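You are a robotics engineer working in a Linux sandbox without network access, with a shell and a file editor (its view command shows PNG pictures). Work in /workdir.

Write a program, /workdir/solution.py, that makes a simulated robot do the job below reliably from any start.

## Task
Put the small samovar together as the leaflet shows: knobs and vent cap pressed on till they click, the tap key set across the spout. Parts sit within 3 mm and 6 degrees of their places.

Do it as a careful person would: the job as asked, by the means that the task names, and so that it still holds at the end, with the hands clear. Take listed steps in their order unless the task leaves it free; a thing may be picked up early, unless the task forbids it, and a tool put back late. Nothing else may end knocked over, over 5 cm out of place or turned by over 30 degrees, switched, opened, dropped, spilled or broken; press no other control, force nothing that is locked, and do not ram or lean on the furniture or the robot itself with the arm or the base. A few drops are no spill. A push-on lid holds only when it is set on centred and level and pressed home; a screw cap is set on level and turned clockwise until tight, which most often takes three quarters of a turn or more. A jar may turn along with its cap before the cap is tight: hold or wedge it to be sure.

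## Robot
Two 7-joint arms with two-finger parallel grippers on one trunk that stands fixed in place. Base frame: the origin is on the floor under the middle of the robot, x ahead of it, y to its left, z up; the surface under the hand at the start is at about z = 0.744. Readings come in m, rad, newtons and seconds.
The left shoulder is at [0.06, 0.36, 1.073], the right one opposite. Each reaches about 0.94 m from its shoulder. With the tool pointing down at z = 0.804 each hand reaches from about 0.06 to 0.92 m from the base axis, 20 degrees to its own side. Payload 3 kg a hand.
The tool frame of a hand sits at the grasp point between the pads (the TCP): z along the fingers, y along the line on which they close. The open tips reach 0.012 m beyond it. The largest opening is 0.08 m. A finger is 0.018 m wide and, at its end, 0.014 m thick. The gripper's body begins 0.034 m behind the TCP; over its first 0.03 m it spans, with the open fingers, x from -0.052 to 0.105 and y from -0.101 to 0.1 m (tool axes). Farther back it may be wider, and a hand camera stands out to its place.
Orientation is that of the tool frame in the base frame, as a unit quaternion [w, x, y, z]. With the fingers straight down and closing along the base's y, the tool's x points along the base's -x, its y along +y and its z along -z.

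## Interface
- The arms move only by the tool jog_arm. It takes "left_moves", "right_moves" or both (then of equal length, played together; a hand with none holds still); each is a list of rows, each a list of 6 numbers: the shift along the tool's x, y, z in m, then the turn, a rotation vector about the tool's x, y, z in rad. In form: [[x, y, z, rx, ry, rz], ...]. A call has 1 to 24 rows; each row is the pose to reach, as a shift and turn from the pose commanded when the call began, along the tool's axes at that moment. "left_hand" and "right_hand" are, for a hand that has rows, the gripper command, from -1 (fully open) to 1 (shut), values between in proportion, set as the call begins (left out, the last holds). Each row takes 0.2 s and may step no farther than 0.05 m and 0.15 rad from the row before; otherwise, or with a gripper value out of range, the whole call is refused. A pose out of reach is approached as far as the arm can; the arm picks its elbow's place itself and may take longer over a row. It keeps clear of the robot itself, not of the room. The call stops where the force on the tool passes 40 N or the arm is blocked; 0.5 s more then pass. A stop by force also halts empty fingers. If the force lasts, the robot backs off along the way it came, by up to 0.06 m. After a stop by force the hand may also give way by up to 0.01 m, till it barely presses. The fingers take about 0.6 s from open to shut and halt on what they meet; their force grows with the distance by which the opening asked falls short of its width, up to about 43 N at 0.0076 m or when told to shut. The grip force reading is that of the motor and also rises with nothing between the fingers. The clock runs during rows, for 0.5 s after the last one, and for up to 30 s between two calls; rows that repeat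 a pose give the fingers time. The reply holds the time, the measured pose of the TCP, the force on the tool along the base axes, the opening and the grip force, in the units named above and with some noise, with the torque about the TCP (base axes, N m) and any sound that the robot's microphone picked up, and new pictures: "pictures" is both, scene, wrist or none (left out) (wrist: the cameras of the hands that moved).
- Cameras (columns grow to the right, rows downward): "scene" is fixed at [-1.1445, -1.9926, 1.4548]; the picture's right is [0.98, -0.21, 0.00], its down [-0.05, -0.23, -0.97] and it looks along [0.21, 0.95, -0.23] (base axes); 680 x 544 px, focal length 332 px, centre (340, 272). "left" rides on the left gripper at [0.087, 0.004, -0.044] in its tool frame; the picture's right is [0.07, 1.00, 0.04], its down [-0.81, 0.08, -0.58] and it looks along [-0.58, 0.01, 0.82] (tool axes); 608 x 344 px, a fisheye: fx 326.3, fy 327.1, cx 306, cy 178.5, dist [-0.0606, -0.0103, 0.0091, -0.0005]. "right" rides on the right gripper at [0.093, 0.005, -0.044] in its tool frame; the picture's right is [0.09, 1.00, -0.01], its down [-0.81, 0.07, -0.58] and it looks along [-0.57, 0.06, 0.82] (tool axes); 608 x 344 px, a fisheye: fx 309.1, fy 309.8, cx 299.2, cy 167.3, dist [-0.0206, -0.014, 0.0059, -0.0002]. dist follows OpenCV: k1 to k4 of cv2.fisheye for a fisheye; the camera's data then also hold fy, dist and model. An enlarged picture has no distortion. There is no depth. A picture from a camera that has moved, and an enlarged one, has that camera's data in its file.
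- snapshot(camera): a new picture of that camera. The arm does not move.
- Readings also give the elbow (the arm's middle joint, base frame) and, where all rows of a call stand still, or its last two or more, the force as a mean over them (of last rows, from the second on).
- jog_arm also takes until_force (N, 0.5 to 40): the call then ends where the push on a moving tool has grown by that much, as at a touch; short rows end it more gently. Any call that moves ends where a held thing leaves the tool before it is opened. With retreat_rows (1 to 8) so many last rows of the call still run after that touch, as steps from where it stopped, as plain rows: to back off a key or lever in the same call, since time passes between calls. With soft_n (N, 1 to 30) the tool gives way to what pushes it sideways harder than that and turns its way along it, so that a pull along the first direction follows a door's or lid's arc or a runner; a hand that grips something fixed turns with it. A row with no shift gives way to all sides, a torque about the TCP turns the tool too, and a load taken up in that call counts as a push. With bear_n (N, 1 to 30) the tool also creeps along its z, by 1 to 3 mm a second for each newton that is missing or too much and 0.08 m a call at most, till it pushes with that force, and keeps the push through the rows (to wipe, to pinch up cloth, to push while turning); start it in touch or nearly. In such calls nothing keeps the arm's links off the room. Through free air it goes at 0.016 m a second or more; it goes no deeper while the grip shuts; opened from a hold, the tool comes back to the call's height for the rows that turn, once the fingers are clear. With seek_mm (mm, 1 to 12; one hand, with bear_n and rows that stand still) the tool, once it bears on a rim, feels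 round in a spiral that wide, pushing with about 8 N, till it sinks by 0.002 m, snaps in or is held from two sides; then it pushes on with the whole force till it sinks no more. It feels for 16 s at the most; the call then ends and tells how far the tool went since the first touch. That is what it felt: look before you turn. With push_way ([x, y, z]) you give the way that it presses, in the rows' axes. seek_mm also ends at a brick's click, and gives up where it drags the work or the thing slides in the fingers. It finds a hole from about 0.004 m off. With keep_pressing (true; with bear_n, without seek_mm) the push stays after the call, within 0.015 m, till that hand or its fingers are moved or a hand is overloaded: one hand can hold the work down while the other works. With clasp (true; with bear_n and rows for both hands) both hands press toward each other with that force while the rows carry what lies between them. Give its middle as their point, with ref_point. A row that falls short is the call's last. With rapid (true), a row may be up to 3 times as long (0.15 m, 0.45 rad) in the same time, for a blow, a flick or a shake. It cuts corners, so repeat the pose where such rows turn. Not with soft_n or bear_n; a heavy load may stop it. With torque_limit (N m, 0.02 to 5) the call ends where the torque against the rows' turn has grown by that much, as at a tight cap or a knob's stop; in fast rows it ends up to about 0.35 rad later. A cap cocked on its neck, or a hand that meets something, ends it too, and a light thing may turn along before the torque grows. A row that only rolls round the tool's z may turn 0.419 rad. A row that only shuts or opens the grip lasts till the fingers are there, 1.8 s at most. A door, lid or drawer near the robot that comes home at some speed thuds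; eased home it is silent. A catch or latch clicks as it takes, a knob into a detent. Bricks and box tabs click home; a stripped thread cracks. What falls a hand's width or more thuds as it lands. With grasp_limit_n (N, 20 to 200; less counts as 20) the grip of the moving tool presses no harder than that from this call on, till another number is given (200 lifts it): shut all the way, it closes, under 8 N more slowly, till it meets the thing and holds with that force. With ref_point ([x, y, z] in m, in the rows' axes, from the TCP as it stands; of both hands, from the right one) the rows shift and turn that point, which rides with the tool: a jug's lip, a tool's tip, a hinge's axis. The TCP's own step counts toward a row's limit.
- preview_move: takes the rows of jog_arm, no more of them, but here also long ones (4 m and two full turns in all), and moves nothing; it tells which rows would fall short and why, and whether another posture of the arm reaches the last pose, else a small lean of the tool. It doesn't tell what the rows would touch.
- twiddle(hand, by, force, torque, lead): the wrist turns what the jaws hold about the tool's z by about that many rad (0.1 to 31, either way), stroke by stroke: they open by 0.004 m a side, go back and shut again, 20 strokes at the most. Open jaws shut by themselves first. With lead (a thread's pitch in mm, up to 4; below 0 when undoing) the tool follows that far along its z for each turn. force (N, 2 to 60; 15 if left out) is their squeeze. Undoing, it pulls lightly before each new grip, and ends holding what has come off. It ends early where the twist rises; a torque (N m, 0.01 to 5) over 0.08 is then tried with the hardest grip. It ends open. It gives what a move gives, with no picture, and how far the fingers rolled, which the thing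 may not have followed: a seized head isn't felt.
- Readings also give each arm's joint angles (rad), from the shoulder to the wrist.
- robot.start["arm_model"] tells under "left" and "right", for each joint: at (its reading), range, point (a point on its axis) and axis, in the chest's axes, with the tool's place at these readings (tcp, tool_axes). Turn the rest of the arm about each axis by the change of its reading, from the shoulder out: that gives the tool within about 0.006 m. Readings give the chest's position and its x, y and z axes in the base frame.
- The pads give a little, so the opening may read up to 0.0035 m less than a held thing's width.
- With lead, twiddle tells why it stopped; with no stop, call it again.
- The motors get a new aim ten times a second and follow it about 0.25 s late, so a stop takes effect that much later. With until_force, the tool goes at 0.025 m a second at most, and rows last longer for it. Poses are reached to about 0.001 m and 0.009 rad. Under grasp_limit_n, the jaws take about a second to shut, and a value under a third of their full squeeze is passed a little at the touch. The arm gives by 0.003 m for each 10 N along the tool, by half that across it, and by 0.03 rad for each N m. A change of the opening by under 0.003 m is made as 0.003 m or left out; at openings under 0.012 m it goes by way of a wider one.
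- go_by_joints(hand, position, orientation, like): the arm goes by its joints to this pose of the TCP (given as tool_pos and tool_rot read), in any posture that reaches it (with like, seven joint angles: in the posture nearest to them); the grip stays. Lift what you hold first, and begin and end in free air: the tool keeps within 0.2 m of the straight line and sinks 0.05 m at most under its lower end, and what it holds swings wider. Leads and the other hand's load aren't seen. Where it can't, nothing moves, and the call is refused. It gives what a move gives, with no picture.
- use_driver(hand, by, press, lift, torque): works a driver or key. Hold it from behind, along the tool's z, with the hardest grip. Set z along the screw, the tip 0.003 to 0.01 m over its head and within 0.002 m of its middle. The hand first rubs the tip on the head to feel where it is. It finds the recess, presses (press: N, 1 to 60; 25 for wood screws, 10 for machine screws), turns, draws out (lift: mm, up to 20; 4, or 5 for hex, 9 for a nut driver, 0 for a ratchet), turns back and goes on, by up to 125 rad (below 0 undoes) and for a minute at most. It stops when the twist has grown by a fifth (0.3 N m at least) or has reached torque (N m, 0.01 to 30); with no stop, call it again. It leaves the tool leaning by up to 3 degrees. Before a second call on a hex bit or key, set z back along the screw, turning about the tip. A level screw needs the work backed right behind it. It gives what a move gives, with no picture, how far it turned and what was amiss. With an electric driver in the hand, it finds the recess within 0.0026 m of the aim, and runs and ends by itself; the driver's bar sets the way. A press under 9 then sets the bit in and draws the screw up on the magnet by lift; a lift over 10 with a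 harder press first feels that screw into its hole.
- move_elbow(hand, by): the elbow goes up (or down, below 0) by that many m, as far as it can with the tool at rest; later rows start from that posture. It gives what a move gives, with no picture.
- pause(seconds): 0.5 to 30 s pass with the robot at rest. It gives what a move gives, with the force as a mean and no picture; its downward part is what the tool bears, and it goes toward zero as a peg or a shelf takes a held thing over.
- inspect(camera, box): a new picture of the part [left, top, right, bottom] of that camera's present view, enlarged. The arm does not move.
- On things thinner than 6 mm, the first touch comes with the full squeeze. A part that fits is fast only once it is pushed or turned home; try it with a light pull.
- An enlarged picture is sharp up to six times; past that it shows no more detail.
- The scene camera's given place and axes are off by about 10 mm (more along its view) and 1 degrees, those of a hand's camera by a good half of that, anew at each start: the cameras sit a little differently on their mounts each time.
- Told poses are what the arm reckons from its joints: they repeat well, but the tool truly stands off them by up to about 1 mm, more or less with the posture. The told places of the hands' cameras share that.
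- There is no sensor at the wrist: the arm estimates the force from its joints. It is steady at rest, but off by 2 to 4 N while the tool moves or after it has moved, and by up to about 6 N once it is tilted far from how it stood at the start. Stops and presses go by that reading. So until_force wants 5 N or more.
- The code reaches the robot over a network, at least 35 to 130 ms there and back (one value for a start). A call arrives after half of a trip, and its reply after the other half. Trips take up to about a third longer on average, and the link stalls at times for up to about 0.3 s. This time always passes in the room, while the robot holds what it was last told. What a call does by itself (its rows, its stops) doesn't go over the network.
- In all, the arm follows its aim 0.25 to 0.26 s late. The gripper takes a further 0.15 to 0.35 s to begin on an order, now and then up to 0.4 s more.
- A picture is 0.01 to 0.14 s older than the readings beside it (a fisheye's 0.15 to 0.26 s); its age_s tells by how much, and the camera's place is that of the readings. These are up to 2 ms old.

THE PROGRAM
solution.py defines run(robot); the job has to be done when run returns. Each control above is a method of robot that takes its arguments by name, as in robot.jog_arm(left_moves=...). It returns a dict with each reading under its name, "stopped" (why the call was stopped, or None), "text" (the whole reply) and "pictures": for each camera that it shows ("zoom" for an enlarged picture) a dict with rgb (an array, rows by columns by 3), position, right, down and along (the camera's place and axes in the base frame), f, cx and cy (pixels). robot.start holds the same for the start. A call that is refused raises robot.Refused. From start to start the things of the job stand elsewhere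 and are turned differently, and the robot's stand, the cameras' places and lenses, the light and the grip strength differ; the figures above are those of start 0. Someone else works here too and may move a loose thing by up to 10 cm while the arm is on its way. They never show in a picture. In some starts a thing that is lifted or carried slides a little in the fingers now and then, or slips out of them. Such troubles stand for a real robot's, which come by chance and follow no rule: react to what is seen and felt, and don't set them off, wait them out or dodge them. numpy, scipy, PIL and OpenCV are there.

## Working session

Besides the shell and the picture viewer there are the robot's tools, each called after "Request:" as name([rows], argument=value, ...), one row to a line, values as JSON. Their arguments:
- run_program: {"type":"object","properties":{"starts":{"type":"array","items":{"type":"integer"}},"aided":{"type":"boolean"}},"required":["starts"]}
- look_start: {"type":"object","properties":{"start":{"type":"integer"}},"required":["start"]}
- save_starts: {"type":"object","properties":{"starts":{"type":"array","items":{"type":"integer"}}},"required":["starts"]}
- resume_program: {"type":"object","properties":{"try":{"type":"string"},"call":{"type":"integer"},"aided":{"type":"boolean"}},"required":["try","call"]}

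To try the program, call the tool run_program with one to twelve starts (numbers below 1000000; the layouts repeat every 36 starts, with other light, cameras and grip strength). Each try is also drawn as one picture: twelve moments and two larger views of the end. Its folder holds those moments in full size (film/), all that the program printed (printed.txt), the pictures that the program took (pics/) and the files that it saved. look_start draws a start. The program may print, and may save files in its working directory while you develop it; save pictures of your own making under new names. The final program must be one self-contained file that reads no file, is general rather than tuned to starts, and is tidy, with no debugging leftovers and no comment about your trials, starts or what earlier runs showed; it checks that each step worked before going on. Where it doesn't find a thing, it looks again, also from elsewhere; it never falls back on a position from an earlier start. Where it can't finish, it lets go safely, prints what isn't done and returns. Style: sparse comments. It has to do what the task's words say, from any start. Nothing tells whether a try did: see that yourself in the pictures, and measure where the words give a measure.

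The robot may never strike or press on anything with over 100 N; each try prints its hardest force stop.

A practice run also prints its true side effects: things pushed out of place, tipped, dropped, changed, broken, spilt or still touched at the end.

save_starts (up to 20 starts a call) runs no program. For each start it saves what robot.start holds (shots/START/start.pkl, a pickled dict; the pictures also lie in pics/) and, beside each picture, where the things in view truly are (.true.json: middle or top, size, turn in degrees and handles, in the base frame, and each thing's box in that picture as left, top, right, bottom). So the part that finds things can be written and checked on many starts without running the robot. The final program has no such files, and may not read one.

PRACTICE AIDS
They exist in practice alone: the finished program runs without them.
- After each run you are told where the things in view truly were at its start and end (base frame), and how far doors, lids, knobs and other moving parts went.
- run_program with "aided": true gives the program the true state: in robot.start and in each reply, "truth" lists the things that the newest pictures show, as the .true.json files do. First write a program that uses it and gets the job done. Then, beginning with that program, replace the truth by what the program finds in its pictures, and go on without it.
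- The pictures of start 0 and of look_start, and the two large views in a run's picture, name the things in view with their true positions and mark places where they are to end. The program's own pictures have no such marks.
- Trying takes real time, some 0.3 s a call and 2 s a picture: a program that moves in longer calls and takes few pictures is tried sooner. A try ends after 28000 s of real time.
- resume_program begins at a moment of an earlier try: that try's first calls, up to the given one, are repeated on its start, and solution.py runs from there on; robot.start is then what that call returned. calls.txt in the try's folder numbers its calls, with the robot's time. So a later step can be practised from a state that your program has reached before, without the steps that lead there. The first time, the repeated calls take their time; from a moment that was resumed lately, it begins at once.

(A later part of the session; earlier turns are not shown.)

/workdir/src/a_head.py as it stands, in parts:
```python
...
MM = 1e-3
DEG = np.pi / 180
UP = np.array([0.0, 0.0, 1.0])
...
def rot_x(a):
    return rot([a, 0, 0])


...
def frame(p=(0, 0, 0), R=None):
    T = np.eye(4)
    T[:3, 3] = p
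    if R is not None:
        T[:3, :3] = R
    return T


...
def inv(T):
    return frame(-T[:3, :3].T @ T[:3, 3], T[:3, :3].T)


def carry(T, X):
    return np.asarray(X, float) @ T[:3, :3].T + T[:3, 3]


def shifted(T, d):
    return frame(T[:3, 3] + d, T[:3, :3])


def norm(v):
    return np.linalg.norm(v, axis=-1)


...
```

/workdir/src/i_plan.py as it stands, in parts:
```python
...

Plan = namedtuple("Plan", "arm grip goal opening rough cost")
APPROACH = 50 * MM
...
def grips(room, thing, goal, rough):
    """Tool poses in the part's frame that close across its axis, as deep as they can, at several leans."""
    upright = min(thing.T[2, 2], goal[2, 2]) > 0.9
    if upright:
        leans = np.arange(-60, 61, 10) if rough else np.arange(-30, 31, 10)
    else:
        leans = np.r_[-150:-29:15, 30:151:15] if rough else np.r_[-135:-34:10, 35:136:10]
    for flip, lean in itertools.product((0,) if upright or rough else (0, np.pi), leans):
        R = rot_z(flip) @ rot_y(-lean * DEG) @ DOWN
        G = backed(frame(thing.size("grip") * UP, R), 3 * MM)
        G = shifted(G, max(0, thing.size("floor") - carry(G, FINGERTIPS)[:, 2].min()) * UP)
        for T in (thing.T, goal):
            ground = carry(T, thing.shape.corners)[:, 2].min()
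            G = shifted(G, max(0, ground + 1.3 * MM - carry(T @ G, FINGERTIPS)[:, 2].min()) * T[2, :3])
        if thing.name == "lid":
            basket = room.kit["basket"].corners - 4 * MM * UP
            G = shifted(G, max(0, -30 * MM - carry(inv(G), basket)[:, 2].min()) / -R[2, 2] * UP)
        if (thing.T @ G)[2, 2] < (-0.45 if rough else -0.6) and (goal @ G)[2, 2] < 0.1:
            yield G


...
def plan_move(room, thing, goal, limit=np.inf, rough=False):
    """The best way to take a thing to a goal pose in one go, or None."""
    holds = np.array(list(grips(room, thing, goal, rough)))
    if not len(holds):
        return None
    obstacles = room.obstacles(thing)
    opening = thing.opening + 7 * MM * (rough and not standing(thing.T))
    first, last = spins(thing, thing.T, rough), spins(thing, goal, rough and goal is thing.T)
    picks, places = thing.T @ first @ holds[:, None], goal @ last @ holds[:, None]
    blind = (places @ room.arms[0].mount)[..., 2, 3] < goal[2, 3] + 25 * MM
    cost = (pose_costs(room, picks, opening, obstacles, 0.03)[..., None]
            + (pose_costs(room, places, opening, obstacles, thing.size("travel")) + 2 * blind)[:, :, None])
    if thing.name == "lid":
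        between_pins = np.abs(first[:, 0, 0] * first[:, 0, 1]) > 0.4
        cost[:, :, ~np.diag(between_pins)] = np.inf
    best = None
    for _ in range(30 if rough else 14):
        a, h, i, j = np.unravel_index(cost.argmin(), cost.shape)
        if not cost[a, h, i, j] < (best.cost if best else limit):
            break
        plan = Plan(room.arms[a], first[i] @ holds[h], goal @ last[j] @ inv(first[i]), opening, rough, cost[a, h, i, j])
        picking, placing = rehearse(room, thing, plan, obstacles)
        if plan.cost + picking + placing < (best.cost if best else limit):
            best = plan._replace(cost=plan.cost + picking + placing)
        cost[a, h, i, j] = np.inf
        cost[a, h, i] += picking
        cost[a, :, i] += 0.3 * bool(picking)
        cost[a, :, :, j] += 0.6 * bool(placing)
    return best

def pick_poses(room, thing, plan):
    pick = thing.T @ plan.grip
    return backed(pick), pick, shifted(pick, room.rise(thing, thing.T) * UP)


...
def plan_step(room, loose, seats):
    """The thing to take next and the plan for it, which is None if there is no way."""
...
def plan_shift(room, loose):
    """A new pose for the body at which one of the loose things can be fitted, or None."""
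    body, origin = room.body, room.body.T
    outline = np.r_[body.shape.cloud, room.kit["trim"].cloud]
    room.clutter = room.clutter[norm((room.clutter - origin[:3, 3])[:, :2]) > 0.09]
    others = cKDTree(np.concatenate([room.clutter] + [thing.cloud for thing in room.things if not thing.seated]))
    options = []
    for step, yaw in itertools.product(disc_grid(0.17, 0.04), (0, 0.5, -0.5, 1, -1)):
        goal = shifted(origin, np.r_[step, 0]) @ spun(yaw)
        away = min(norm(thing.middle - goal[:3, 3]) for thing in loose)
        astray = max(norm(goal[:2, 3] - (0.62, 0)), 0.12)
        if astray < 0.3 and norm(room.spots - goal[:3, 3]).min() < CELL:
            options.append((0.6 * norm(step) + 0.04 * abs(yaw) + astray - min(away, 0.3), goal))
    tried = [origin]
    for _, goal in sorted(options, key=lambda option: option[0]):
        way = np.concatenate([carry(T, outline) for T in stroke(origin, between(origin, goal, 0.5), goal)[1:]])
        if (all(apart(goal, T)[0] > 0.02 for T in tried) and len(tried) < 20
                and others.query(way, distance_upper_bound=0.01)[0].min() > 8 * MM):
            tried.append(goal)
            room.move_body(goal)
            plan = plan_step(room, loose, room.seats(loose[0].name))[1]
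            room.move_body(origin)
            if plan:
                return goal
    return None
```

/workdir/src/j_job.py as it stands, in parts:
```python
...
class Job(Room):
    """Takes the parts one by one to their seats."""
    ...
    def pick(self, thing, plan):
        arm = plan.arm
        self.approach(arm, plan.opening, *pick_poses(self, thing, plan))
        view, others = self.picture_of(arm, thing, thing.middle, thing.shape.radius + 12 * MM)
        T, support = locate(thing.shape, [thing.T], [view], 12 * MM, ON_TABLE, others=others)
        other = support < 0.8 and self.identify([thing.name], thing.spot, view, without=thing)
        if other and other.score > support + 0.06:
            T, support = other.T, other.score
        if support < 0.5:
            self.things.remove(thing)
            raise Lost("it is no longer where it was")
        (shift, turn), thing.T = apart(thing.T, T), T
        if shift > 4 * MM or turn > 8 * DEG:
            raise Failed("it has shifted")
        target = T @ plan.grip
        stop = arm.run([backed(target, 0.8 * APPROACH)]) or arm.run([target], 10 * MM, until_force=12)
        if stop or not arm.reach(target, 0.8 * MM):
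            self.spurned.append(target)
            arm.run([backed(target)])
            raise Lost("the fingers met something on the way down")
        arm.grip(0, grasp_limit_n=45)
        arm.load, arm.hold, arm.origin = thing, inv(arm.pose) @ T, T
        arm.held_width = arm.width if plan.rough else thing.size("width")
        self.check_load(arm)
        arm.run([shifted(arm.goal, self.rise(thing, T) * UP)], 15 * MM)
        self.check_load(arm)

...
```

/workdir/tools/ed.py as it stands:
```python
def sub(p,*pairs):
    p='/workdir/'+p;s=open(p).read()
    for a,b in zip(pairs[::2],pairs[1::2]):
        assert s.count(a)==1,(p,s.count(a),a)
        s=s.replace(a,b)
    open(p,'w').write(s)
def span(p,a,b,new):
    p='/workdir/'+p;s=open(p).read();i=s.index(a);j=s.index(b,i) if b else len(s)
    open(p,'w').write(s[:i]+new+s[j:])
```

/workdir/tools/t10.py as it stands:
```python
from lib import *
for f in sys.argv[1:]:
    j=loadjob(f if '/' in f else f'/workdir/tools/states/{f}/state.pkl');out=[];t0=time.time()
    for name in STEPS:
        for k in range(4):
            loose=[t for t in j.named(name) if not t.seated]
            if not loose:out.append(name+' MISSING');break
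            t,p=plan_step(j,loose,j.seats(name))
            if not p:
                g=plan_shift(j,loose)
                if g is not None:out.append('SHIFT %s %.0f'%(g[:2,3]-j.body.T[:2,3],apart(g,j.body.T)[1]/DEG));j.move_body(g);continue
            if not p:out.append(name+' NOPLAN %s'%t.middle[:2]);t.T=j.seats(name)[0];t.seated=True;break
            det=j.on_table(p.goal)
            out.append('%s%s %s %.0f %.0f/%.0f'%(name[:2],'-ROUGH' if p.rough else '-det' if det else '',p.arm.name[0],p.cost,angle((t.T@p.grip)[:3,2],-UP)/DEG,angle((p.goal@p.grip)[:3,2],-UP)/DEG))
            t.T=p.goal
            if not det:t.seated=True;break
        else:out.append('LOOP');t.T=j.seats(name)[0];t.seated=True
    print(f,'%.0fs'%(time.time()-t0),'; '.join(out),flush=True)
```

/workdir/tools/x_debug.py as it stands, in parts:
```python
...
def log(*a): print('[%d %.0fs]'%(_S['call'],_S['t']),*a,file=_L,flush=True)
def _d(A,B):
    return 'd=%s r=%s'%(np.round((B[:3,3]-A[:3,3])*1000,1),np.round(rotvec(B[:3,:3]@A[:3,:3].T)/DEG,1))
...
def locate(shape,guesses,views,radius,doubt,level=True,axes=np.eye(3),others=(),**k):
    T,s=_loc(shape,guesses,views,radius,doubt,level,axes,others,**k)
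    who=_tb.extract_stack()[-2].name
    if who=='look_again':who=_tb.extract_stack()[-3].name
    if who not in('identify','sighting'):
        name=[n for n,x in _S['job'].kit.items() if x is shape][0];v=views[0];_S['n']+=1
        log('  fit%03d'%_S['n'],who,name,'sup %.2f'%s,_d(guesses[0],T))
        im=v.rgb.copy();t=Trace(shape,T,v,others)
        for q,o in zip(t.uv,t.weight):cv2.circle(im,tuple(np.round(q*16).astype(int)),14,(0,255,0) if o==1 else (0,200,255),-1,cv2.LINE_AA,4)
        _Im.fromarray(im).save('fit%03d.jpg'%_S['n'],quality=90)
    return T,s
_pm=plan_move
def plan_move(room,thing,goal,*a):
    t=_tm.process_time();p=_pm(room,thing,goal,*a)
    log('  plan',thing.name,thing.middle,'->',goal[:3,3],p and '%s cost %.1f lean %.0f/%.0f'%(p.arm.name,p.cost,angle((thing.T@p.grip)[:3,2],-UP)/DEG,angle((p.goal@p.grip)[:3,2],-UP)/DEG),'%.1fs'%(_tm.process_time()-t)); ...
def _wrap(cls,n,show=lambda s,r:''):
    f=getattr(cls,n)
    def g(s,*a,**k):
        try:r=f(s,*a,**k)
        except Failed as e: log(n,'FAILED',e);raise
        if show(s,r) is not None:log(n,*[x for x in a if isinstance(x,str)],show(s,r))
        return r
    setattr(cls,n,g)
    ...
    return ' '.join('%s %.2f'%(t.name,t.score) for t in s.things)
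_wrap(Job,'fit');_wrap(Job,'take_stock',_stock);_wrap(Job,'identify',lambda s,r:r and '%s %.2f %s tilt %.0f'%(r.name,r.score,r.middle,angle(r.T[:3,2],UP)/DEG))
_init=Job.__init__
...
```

View /workdir/view/a.png

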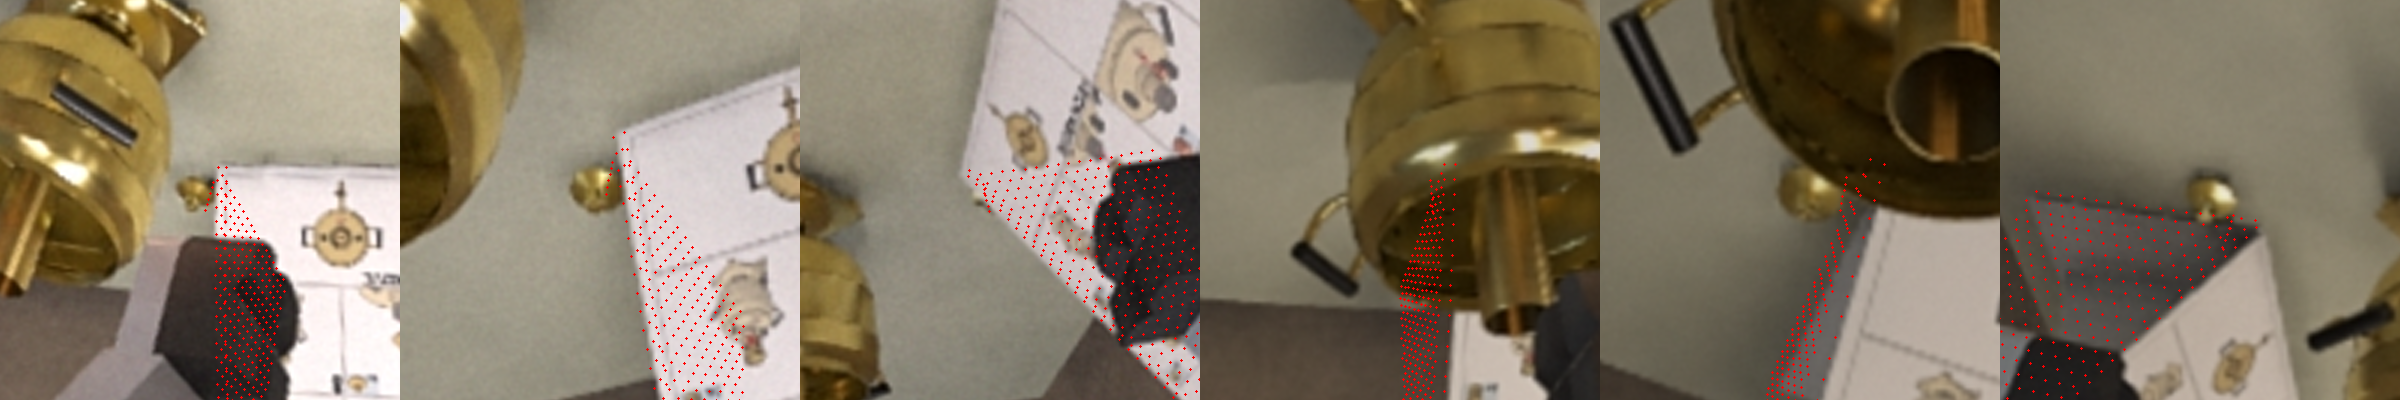

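```bash
cd /workdir/tools; export OMP_NUM_THREADS=1; python - <<'E'
from ed import *
sub('src/i_plan.py','"arm grip goal opening rough cost"','"arm grip roll goal opening rough cost"',
'''    """Tool poses in the part's frame that close across its axis, as deep as they can, at several leans."""
''','''    """Tool poses in the part's frame that close across its axis, as deep as they can, at several leans.

    Each comes with a roll of the open hand, which the part follows as the fingers shut.
    """
''',
'''    for flip, lean in itertools.product((0,) if upright or rough else (0, np.pi), leans):
''','''    rolls = (0, 22, -22) if upright and rough and thing.name != "lid" else (0,)
    for flip, lean, roll in itertools.product((0,) if upright or rough else (0, np.pi), leans, rolls):
''',
'''        if (thing.T @ G)[2, 2] < (-0.45 if rough else -0.6) and (goal @ G)[2, 2] < 0.1:
            yield G
''','''        if (thing.T @ G)[2, 2] < (-0.45 if rough and not roll else -0.6) and (goal @ G)[2, 2] < 0.1:
            yield shifted(G, 3 * MM * bool(roll) * UP), frame(R=rot_x(roll * DEG))
''',
'''    holds = np.array(list(grips(room, thing, goal, rough)))
''','''    holds, rolls = np.reshape(list(grips(room, thing, goal, rough)), (-1, 2, 4, 4)).swapaxes(0, 1)
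''',
'thing.T @ first @ holds[:, None], goal','thing.T @ first @ (holds @ rolls)[:, None], goal',
'''    if thing.name == "lid":
        between_pins''','''    cost += 8 * np.abs(rolls[:, 1, 2, None, None])
    if thing.name == "lid":
        between_pins''',
'''        plan = Plan(room.arms[a], first[i] @ holds[h], goal @ last[j] @ inv(first[i]), opening, rough, cost[a, h, i, j])
''','''        plan = Plan(room.arms[a], first[i] @ holds[h], rolls[h], goal @ last[j] @ inv(first[i]), opening, rough,
                    cost[a, h, i, j])
''',
'    pick = thing.T @ plan.grip\n','    pick = thing.T @ plan.grip @ plan.roll\n',
'''        away = min(norm(thing.middle - goal[:3, 3]) for thing in loose)
''','''        away = min(norm(thing.middle - goal[:3, 3]) for thing in loose)
        crowding = sum(max(0, 0.17 - norm(thing.middle - goal[:3, 3])) for thing in room.things if not thing.seated)
''','astray - min(away, 0.3)','astray + crowding - min(away, 0.3)',
'-30 * MM - carry(inv(G), basket)','-28.5 * MM - carry(inv(G), basket)')
sub('src/j_job.py','        target = T @ plan.grip\n','        target = T @ plan.grip @ plan.roll\n','thing, inv(arm.pose) @ T, T','thing, plan.roll @ inv(arm.pose) @ T, T')
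sub('tools/t10.py',"'-ROUGH' if","'-ROUGH%.1f'%p.roll[1,2] if")
sub('tools/x_debug.py',"def plan_move(room,thing,goal,*a):","def plan_step(room,loose,seats):","_pm=plan_move","_pm=plan_step","p=_pm(room,thing,goal,*a)","thing,p=_pm(room,loose,seats)","'->',goal[:3,3],p and '%s cost","'->',p and p.goal[:3,3],p and p.rough,p and '%s cost",";return p\n",";return thing,p\n",
"    if who=='look_again':who=_tb.extract_stack()[-3].name\n","",
"_wrap(Job,'fit');","""_press=Job.press
def press(s,arm,target):
    log('  press short %.1f'%((arm.pose-target)[2,3]/MM));r=_press(s,arm,target);log('  pressed',r,_d(target,arm.pose),arm.force);return r
Job.press=press
_wrap(Job,'shift_body');_wrap(Job,'search_seats',lambda s,r:r);_wrap(Job,'fit');""")
E
(timeout 550 python t10.py 3 > /tmp/a.txt 2>&1 &) ; timeout 550 python t10.py 6 2 4; sleep 10; cat /tmp/a.txt; python build.py x_debug.py
```

```text
6 25s SHIFT [-0.04  0.08] 0; ke r 8 20/20; ba r 1 10/10; li r 1 10/10; kn-det r 1 15/15; kn r 5 15/75; kn-ROUGH0.0 r 4 30/30; kn-det r 1 5/5; kn r 6 15/75; cap MISSING; da r 0 0/0; cr l 0 10/10
2 15s ke r 4 10/10; ba l 1 10/10; li l 2 20/20; kn r 4 25/65; kn r 9 15/75; ca l 2 0/0; da r 0 0/0; cr r 1 10/10
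4 16s ke-ROUGH0.0 r 0 20/20; ke r 1 20/20; ba r 1 10/10; li l 1 0/0; kn r 4 25/65; kn l 6 45/45; ca r 2 0/0; da r 0 10/10; cr l 0 0/0
1934 lines
```

Request:
run_program(starts=[0,2,6,8], aided=true)

```text
start 0: the program ran to its end; ended at 1375 s after 698 calls; force stops 0; side effects: none; picture: runs/014_start0/film.png
truly, at the start (base frame, m): trefoil tap key middle [0.796, -0.496, 0.771], turned -53.0 degrees; charcoal basket middle [0.571, -0.002, 0.774], turned -59.0 degrees; samovar lid ring middle [0.765, -0.013, 0.758], turned 3.0 degrees; chimney damper middle [0.543, -0.197, 0.756], turned 40.0 degrees; pierced crown middle [0.612, -0.411, 0.774], turned -124.0 degrees; black lid knob middle [0.547, -0.253, 0.752], turned -168.0 degrees; black lid knob middle [0.789, -0.421, 0.752], turned 161.0 degrees; copper vent cap middle [0.498, -0.344, 0.751], turned 36.0 degrees; samovar body middle [0.732, -0.232, 0.85], turned -115.0 degrees; small samovar leaflet middle [0.997, -0.013, 0.873], turned -96.0 degrees
truly, at the end (base frame, m): trefoil tap key middle [0.769, -0.439, 0.756], turned -75.0 degrees; charcoal basket middle [0.571, -0.002, 0.774], turned -59.0 degrees; samovar lid ring middle [0.765, -0.013, 0.758], turned 3.0 degrees; chimney damper middle [0.543, -0.197, 0.756], turned 40.0 degrees; pierced crown middle [0.612, -0.411, 0.774], turned -124.0 degrees; black lid knob middle [0.547, -0.253, 0.752], turned -168.0 degrees; copper vent cap middle [0.498, -0.344, 0.751], turned 36.0 degrees
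key: it is not in the fingers
key: it is not to be seen
key: it is not to be seen
key: it is not to be seen
key: it is not to be seen
key: it is not to be seen
key: it is not to be seen
key: it is not to be seen
key: it is not to be seen
key: it is not to be seen
Stopped: the key could not be fitted. Not done: key, basket, lid, knob, knob, cap, damper, crown.

start 2: the program ran to its end; ended at 1351 s after 719 calls; force stops 0; side effects: none; picture: runs/014_start2/film.png
truly, at the start (base frame, m): trefoil tap key middle [0.714, -0.233, 0.774], turned -89.0 degrees; charcoal basket middle [0.423, 0.017, 0.777], turned -121.0 degrees; samovar lid ring middle [0.654, 0.219, 0.761], turned -60.0 degrees; chimney damper middle [0.462, 0.205, 0.759], turned -7.0 degrees; pierced crown middle [0.874, -0.276, 0.777], turned -52.0 degrees; black lid knob middle [0.608, -0.259, 0.756], turned 122.0 degrees; black lid knob middle [0.393, -0.122, 0.756], turned -116.0 degrees; copper vent cap middle [0.677, 0.332, 0.755], turned -132.0 degrees; samovar body middle [0.696, -0.074, 0.852], turned -38.0 degrees
truly, at the end (base frame, m): trefoil tap key middle [0.648, -0.135, 0.846], turned -38.0 degrees; charcoal basket middle [0.717, -0.047, 0.938], turned -99.0 degrees; samovar lid ring middle [0.718, -0.047, 0.926], turned -39.0 degrees; chimney damper middle [0.462, 0.205, 0.759], turned -7.0 degrees; pierced crown middle [0.874, -0.276, 0.777], turned -52.0 degrees; black lid knob middle [0.683, -0.019, 0.935], turned 111.0 degrees; black lid knob middle [0.307, -0.084, 0.756], turned 133.0 degrees; copper vent cap middle [0.677, 0.332, 0.755], turned -132.0 degrees
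knob: it is no longer where it was
knob: it is no longer where it was
knob: it is not to be seen
knob: it is not to be seen
knob: it is not to be seen
knob: it is no longer where it was
knob: it is no longer where it was
knob: it is not to be seen
knob: it is not to be seen
knob: it is no longer where it was
knob: it is not to be seen
Stopped: the knob could not be fitted. Not done: knob, cap, damper, crown.

start 6: the program ran to its end; ended at 1258 s after 694 calls; force stops 1, the hardest at 43 N; side effects: none; picture: runs/014_start6/film.png
truly, at the start (base frame, m): trefoil tap key middle [0.852, -0.205, 0.757], turned 148.0 degrees; charcoal basket middle [0.63, -0.357, 0.761], turned 179.0 degrees; samovar lid ring middle [0.714, 0.077, 0.745], turned -9.0 degrees; chimney damper middle [0.448, -0.145, 0.743], turned 48.0 degrees; pierced crown middle [0.578, 0.007, 0.761], turned -33.0 degrees; black lid knob middle [0.528, -0.062, 0.739], turned -133.0 degrees; black lid knob middle [0.532, 0.087, 0.739], turned -60.0 degrees; samovar body middle [0.682, -0.212, 0.838], turned -99.0 degrees
truly, at the end (base frame, m): trefoil tap key middle [0.561, -0.133, 0.832], turned 73.0 degrees; charcoal basket middle [0.677, -0.137, 0.927], turned -180.0 degrees; samovar lid ring middle [0.677, -0.137, 0.914], turned -99.0 degrees; chimney damper middle [0.448, -0.145, 0.743], turned 48.0 degrees; pierced crown middle [0.578, 0.007, 0.761], turned -33.0 degrees; black lid knob middle [0.687, -0.172, 0.921], turned -58.0 degrees; black lid knob middle [0.67, -0.183, 0.924], turned -134.0 degrees; samovar body middle [0.642, -0.135, 0.838], turned -92.0 degrees
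knob: it is not seen on its seat
knob: it is no longer where it was
knob: no way was found to bring it to its seat
knob: it is no longer where it was
knob: it is no longer where it was
knob: it is no longer where it was
knob: it is no longer where it was
CRASH  [-1.2594e+20 -3.6400e+20  6.0638e+17]].

start 8: the program ran to its end; ended at 691 s after 401 calls; force stops 0; side effects: none; picture: runs/014_start8/film.png
truly, at the start (base frame, m): trefoil tap key middle [0.787, -0.193, 0.772], turned 51.0 degrees; charcoal basket middle [0.516, -0.044, 0.775], turned -102.0 degrees; samovar lid ring middle [0.696, 0.253, 0.758], turned -153.0 degrees; chimney damper middle [0.531, 0.173, 0.756], turned 134.0 degrees; pierced crown middle [0.882, -0.239, 0.775], turned -165.0 degrees; black lid knob middle [0.745, 0.376, 0.753], turned -123.0 degrees; black lid knob middle [0.609, -0.193, 0.753], turned 98.0 degrees; copper vent cap middle [0.551, -0.217, 0.751], turned -20.0 degrees; samovar body middle [0.664, 0.041, 0.856], turned -136.0 degrees
truly, at the end (base frame, m): trefoil tap key middle [0.605, 0.103, 0.851], turned 44.0 degrees; charcoal basket middle [0.691, 0.014, 0.95], turned -106.0 degrees; samovar lid ring middle [0.69, 0.015, 0.937], turned -137.0 degrees; chimney damper middle [0.691, 0.013, 0.988], turned 103.0 degrees; pierced crown middle [0.69, 0.015, 0.968], turned -151.0 degrees; black lid knob middle [0.654, -0.019, 0.947], turned 179.0 degrees; black lid knob middle [0.725, 0.048, 0.947], turned 76.0 degrees; copper vent cap middle [0.656, 0.05, 0.943], turned -7.0 degrees
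basket: it is not in the fingers
knob: it is not in the fingers
The samovar is put together.
```

```bash
cat /tmp/a.txt
```

```text
3 71s ke r 1 20/20; ba l 1 10/10; li l 2 10/10; kn-det r 1 5/5; kn r 5 15/75; kn-det l 1 5/5; kn r 6 15/75; ca r 1 10/10; damper NOPLAN [ 0.883 -0.102]; cr l 0 10/10
```

```bash
cd /workdir && wc -l src/*.py && cat src/a_head.py src/b_lathe.py src/c_kit.py
```

```text
  119 src/a_head.py
   96 src/b_lathe.py
  102 src/c_kit.py
  309 src/d_vision.py
  143 src/f_kin.py
  123 src/g_arm.py
  410 src/h_room.py
  211 src/i_plan.py
  360 src/j_job.py
 1873 total
"""Assembles the small samovar with two arms, guided by the hand cameras and by touch."""
import contextlib
import copy
import itertools
from collections import namedtuple

import cv2
import numpy as np
from scipy import ndimage
from scipy.optimize import least_squares
from scipy.spatial import cKDTree
from scipy.spatial.transform import Rotation

MM = 1e-3
DEG = np.pi / 180
UP = np.array([0.0, 0.0, 1.0])
DOWN = np.diag([-1.0, 1.0, -1.0])
STRAIGHT_ELBOW = 0.62
WIDEST = 80 * MM
TABLE_GUESS = 0.74
TABLE_AREA = (0.32, 1.08), (-0.66, 0.66)
WORK_AREA = (0.38, 0.88), (-0.5, 0.5)
CELL = 4 * MM
ON_TABLE = (20, 20, 0.01, 0.01, 0.01, 20)


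class Failed(Exception):
    """A step could not be done."""


class Lost(Failed):
    """Something is not where it was."""


# ---------------------------------------------------------------- geometry

def rot(v):
    return cv2.Rodrigues(np.asarray(v, float))[0]


def rot_x(a):
    return rot([a, 0, 0])


def rot_y(a):
    return rot([0, a, 0])


def rot_z(a):
    return rot([0, 0, a])


def rotvec(R):
    return Rotation.from_matrix(R).as_rotvec()


def frame(p=(0, 0, 0), R=None):
    T = np.eye(4)
    T[:3, 3] = p
    if R is not None:
        T[:3, :3] = R
    return T


def spun(a):
    return frame(R=rot_z(a))


def inv(T):
    return frame(-T[:3, :3].T @ T[:3, 3], T[:3, :3].T)


def carry(T, X):
    return np.asarray(X, float) @ T[:3, :3].T + T[:3, 3]


def shifted(T, d):
    return frame(T[:3, 3] + d, T[:3, :3])


def norm(v):
    return np.linalg.norm(v, axis=-1)


def unit(v):
    return v / (norm(v)[..., None] + 1e-12)


def wrap(a):
    return (a + np.pi) % (2 * np.pi) - np.pi


def heading(v):
    return np.arctan2(v[1], v[0])


def angle(a, b):
    return np.arccos(np.clip(unit(a) @ unit(b), -1, 1))


def turn_onto(a, b):
    """The least rotation that takes direction a to direction b."""
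    return rot(unit(np.cross(a, b)) * angle(a, b))


def between(A, B, t):
    w = rotvec(A[:3, :3].T @ B[:3, :3])
    return frame(A[:3, 3] + t * (B[:3, 3] - A[:3, 3]), A[:3, :3] @ rot(t * w))


def apart(A, B):
    return norm(A[:3, 3] - B[:3, 3]), norm(rotvec(A[:3, :3].T @ B[:3, :3]))


def grid(xs, ys, step, z):
    x, y = np.meshgrid(np.arange(*xs, step), np.arange(*ys, step), indexing="ij")
    return np.stack([x, y, np.full_like(x, z)], -1)


# ---------------------------------------------------------------- shapes

class Lathe:
    """A solid of revolution. The profile runs anticlockwise in (radius, height), in mm."""

    def __init__(self, profile, at=(0, 0, 0), R=None, crease=35):
        p = np.array(profile, float) * MM
        self.T = frame(np.array(at) * MM, R)
        self.Ti = inv(self.T)
        self.a, self.b = p, np.roll(p, -1, 0)
        d = unit(self.b - self.a)
        self.n = np.c_[d[:, 1], -d[:, 0]]
        before = np.roll(d, 1, 0)
        self.convex = before[:, 0] * d[:, 1] - before[:, 1] * d[:, 0] > 0
        self.sharp = (before * d).sum(1) < np.cos(crease * DEG)
        self.face = self.a[:, 0] + self.b[:, 0] > 0

    def edges(self, eye, step):
        """Points, tangents and an outline flag for the edges that face the eye."""
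        e = carry(self.Ti, eye)
        rho, phi = np.hypot(e[0], e[1]), heading(e)
        amp = self.n[:, 0] * rho
        off = self.n[:, 1] * (e[2] - self.a[:, 1]) - self.n[:, 0] * self.a[:, 0]
        count = np.ceil(2 * np.pi * self.a[:, 0] / step).astype(int)
        i, t = spread(count)
        t = 2 * np.pi * t
        here = amp[i] * np.cos(t) + off[i] > 0
        before = amp[i - 1] * np.cos(t) + off[i - 1] > 0
        outline = (here != before) & self.convex[i]
        keep = outline | (here & before & self.sharp[i])
        i, t, outline = i[keep], t[keep] + phi, outline[keep]
        rings = revolve(self.a[i], t)
        along_rings = np.c_[-np.sin(t), np.cos(t), 0 * t]

        grazed = self.face & (np.abs(off) < np.abs(amp))
        i, u = spread(np.round(norm(self.b - self.a) / step + 0.2).astype(int) * grazed)
        t = np.arccos(-off[i] / amp[i])
        i, u, t = np.r_[i, i], np.r_[u, u], phi + np.r_[t, -t]
        d = self.b[i] - self.a[i]
        flanks = revolve(self.a[i] + u[:, None] * d, t)
        tangents = np.r_[along_rings, revolve(unit(d), t)] @ self.T[:3, :3].T
        return carry(self.T, np.r_[rings, flanks]), tangents, np.r_[outline, np.ones(len(t), bool)]

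    def hides(self, X, eye, skip=0.5 * MM):
        """Whether the solid lies between each point and the eye."""
        X = carry(self.Ti, X)
        D = unit(carry(self.Ti, eye) - X)
        n = self.n[self.face]
        a = self.a[self.face] - 0.02 * MM * n
        d = (self.b - self.a)[self.face]
        nr, nz = np.where(np.abs(n[:, 0]) < 1e-3, 1e-3, n[:, 0]), n[:, 1]
        r0 = a[:, 0] - nz / nr * (X[:, 2:] - a[:, 1])
        r1 = -nz / nr * D[:, 2:]
        A = (D[:, :2] ** 2).sum(1)[:, None] - r1 ** 2 + 1e-15
        B = (X[:, :2] * D[:, :2]).sum(1)[:, None] - r0 * r1
        disc = B ** 2 - A * ((X[:, :2] ** 2).sum(1)[:, None] - r0 ** 2)
        root = np.sqrt(np.maximum(disc, 0))
        hit = np.zeros(len(X), bool)
        for t in ((-B - root) / A, (-B + root) / A):
            u = ((r0 + r1 * t - a[:, 0]) * d[:, 0] + (X[:, 2:] + D[:, 2:] * t - a[:, 1]) * d[:, 1])
            hit |= ((disc > 0) & (t > skip) & (u >= 0) & (u <= (d ** 2).sum(1))).any(1)
        return hit

    def surface(self, step):
        i, u = spread(np.floor(norm(self.b - self.a) / step).astype(int) * self.face)
        rz = np.r_[self.a, self.a[i] + u[:, None] * (self.b - self.a)[i]]
        i, t = spread(np.ceil(2 * np.pi * rz[:, 0] / step + 4).astype(int))
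        return carry(self.T, revolve(rz[i], 2 * np.pi * t))

    def rings(self, n=20):
        t = np.arange(n) * 2 * np.pi / n
        X = revolve(np.repeat(self.a, n, 0), np.tile(t, len(self.a)))
        return carry(self.T, X).reshape(len(self.a), n, 3)


def spread(count):
    """For each index, so many evenly spaced fractions of one."""
    i = np.repeat(np.arange(len(count)), count)
    k = np.arange(len(i)) - np.repeat(np.cumsum(count) - count, count)
    return i, (k + 0.5) / count[i]


def revolve(rz, t):
    return np.c_[rz[:, 0] * np.cos(t), rz[:, 0] * np.sin(t), rz[:, 1]]


def rod(radius, length, at, R=None):
    h = length / 2
    return Lathe([(0, -h), (radius, -h), (radius, h), (0, h)], at, R)


def hoop(radius, wire, at):
    t = (np.arange(10) + 0.25) * np.pi / 5
    return Lathe(np.c_[radius + wire * np.cos(t), wire * np.sin(t)], at, rot_y(np.pi / 2), crease=90)


class Shape:
    """A part made of lathes, with its origin in the middle of its foot and z along its axis."""

    def __init__(self, lathes, scale):
        self.lathes, self.scale = lathes, scale
        self.rings = [lathe.rings() * scale for lathe in lathes]
        self.corners = np.concatenate(self.rings).reshape(-1, 3)
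        self.height = self.corners[:, 2].max()
        self.middle = np.array([0, 0, self.height / 2])
        self.radius = norm(self.corners - self.middle).max()
        self.cloud = scale * np.concatenate([lathe.surface(7 * MM) for lathe in lathes])

    def edges(self, eye, step):
        found = [lathe.edges(eye / self.scale, step / self.scale) for lathe in self.lathes]
        X, tangents, outline = map(np.concatenate, zip(*found))
        return X * self.scale, tangents, outline

    def hides(self, X, eye):
        hidden = np.zeros(len(X), bool)
        for lathe in self.lathes:
            hidden[~hidden] = lathe.hides(X[~hidden] / self.scale, eye / self.scale)
        return hidden

    def lying(self, spot, yaw, tilt):
        """The pose with its middle over a spot on a level surface."""
        R = rot_z(yaw) @ rot_y(tilt)
        return frame(spot - np.r_[(R @ self.middle)[:2], (self.corners @ R[2]).min()], R)


# In mm: the height of the grip and of the lowest fingertip over the part's foot, the width there and
# how far the part slides onto its seat. rests: the tilts at which it can lie, in degrees.
Part = namedtuple("Part", "grip floor width travel rests")
PARTS = {
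    "key": Part(33, 22, 32.8, 22, (0, 80, 103)),
    "basket": Part(57, 51.7, 33.9, 50, (0, 85.5, 180)),
    "lid": Part(22, 15.5, 44.0, 47, (0,)),
    "knob": Part(11, 2.5, 17.9, 9, (90, 0, 180)),
    "cap": Part(7, 2.5, 16.9, 8, (0, 90, 180)),
    "damper": Part(18, 13, 13.0, 7, (0, 141)),
    "crown": Part(55, 44, 57.9, 63, (0, 86.2, 180)),
}
STEPS = ("key", "basket", "lid", "knob", "knob", "cap", "damper", "crown")
KEYED = {"key": 2, "lid": 1}
CLICKS = ("knob", "cap")
DARK = ("knob", "basket")
# What each part goes on, and where its foot then is in that one's frame, in mm.
SEATS = {
    "key": ("body", [(118, 0, 76)]),
    "basket": ("body", [(0, 0, 168.1)]),
    "lid": ("body", [(0, 0, 172.1)]),
    "knob": ("lid", [(0, 47, 13), (0, -47, 13)]),
    "cap": ("lid", [(47, 0, 13)]),
    "damper": ("basket", [(0, 0, 55)]),
    "crown": ("lid", [(0, 0, 13)]),
}


def make_kit(scale):
    """The parts' shapes. The body's x points along the spout, the lid's toward the vent."""
    level = rot_y(np.pi / 2)
    pin = [(0, 13), (2.72, 13), (2.72, 20), (1.8, 22), (0, 22)]
    kit = {
        "body": [
            Lathe([(0, 50), (33, 50), (61, 66.3), (70.2, 79.1), (75.9, 104.4), (75.9, 144.9),
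                   (73.2, 160.5), (70.4, 165.7), (63.3, 171.8), (64, 178.1), (63, 178.1),
                   (62, 171.8), (72, 154), (72, 103), (51, 61), (17, 53), (17, 217),
                   (16.5, 218.1), (15.7, 218.1), (15.7, 61), (0, 61)], crease=55),
            Lathe([(0, 66), (6.1, 66), (10.5, 72), (10.5, 95), (11.5, 98), (7.15, 98),
                   (6.15, 97), (6.15, 72), (0, 72)], (118, 0, 0), crease=40),
            rod(5.3, 50, (0, 102, 152), level), rod(5.3, 50, (0, -102, 152), level),
            rod(5.8, 44, (88, 0, 82), level)],
        "key": [
            Lathe([(0, 0), (4, 0), (5.48, 2), (5.48, 22), (8.96, 22), (8.96, 25), (4, 28),
                   (0, 28)], crease=40),
            hoop(6.4, 2.5, (0, 7.5, 36)), hoop(6.4, 2.5, (0, -7.5, 36)), hoop(6.4, 2.5, (0, 0, 46))],
        "basket": [
            Lathe([(0, 0), (11.5, 0), (13.3, 3), (13.3, 50), (16.96, 50), (16.96, 62), (13.95, 62),
                   (12.2, 60), (12.2, 2), (0, 2)])],
        "lid": [
            Lathe([(19, 11), (56, 7), (57.5, 0), (58.5, 0), (59.7, 1.5), (59.7, 6), (66, 6), (66, 9),
                   (57.8, 13), (22, 13), (22, 28), (21, 29), (18, 29), (18, 12)]),
            Lathe(pin, (0, 47, 0)), Lathe(pin, (0, -47, 0)),
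            Lathe([(0, 13), (4.47, 13), (4.47, 19), (3.3, 21), (0, 21)], (47, 0, 0))],
        "knob": [
            Lathe([(0, 10), (3.35, 10), (3.35, 1), (4.35, 0), (6.96, 0), (6.96, 4), (8.93, 7),
                   (8.93, 18), (5.96, 22), (0, 22)], crease=40)],
        "cap": [
            Lathe([(0, 9), (5.1, 9), (5.1, 1), (6.1, 0), (8.46, 0), (8.46, 12), (5.5, 14.5), (0, 15)],
                  crease=40)],
        "damper": [
            Lathe([(0, 0), (11.1, 0), (12.3, 1.5), (12.3, 7), (16.96, 7), (16.96, 9), (6.5, 12),
                   (6.5, 22), (4, 25), (0, 25)], crease=45)],
        "crown": [
            Lathe([(23.3, 0), (25.8, 0), (25.8, 13), (24.5, 15), (24.5, 39), (28.95, 47.5),
                   (28.95, 62), (27.9, 62), (27.9, 47.5), (23.3, 39.3)], crease=45)],
    }
    kit["trim"] = ([rod(38, 34, (0, 0, 33)), rod(8, 30, (140, 0, 80), level), rod(10, 42, (146, 0, 62))]
                   + [rod(7, 110, (0, y, 7), level) for y in range(-48, 49, 16)]
                   + [rod(7, 46, (x, 88 * y, 134), rot_x(-y * 38 * DEG)) for x in (-20, 20) for y in (-1, 1)])
    return {name: Shape(lathes, scale) for name, lathes in kit.items()}
```

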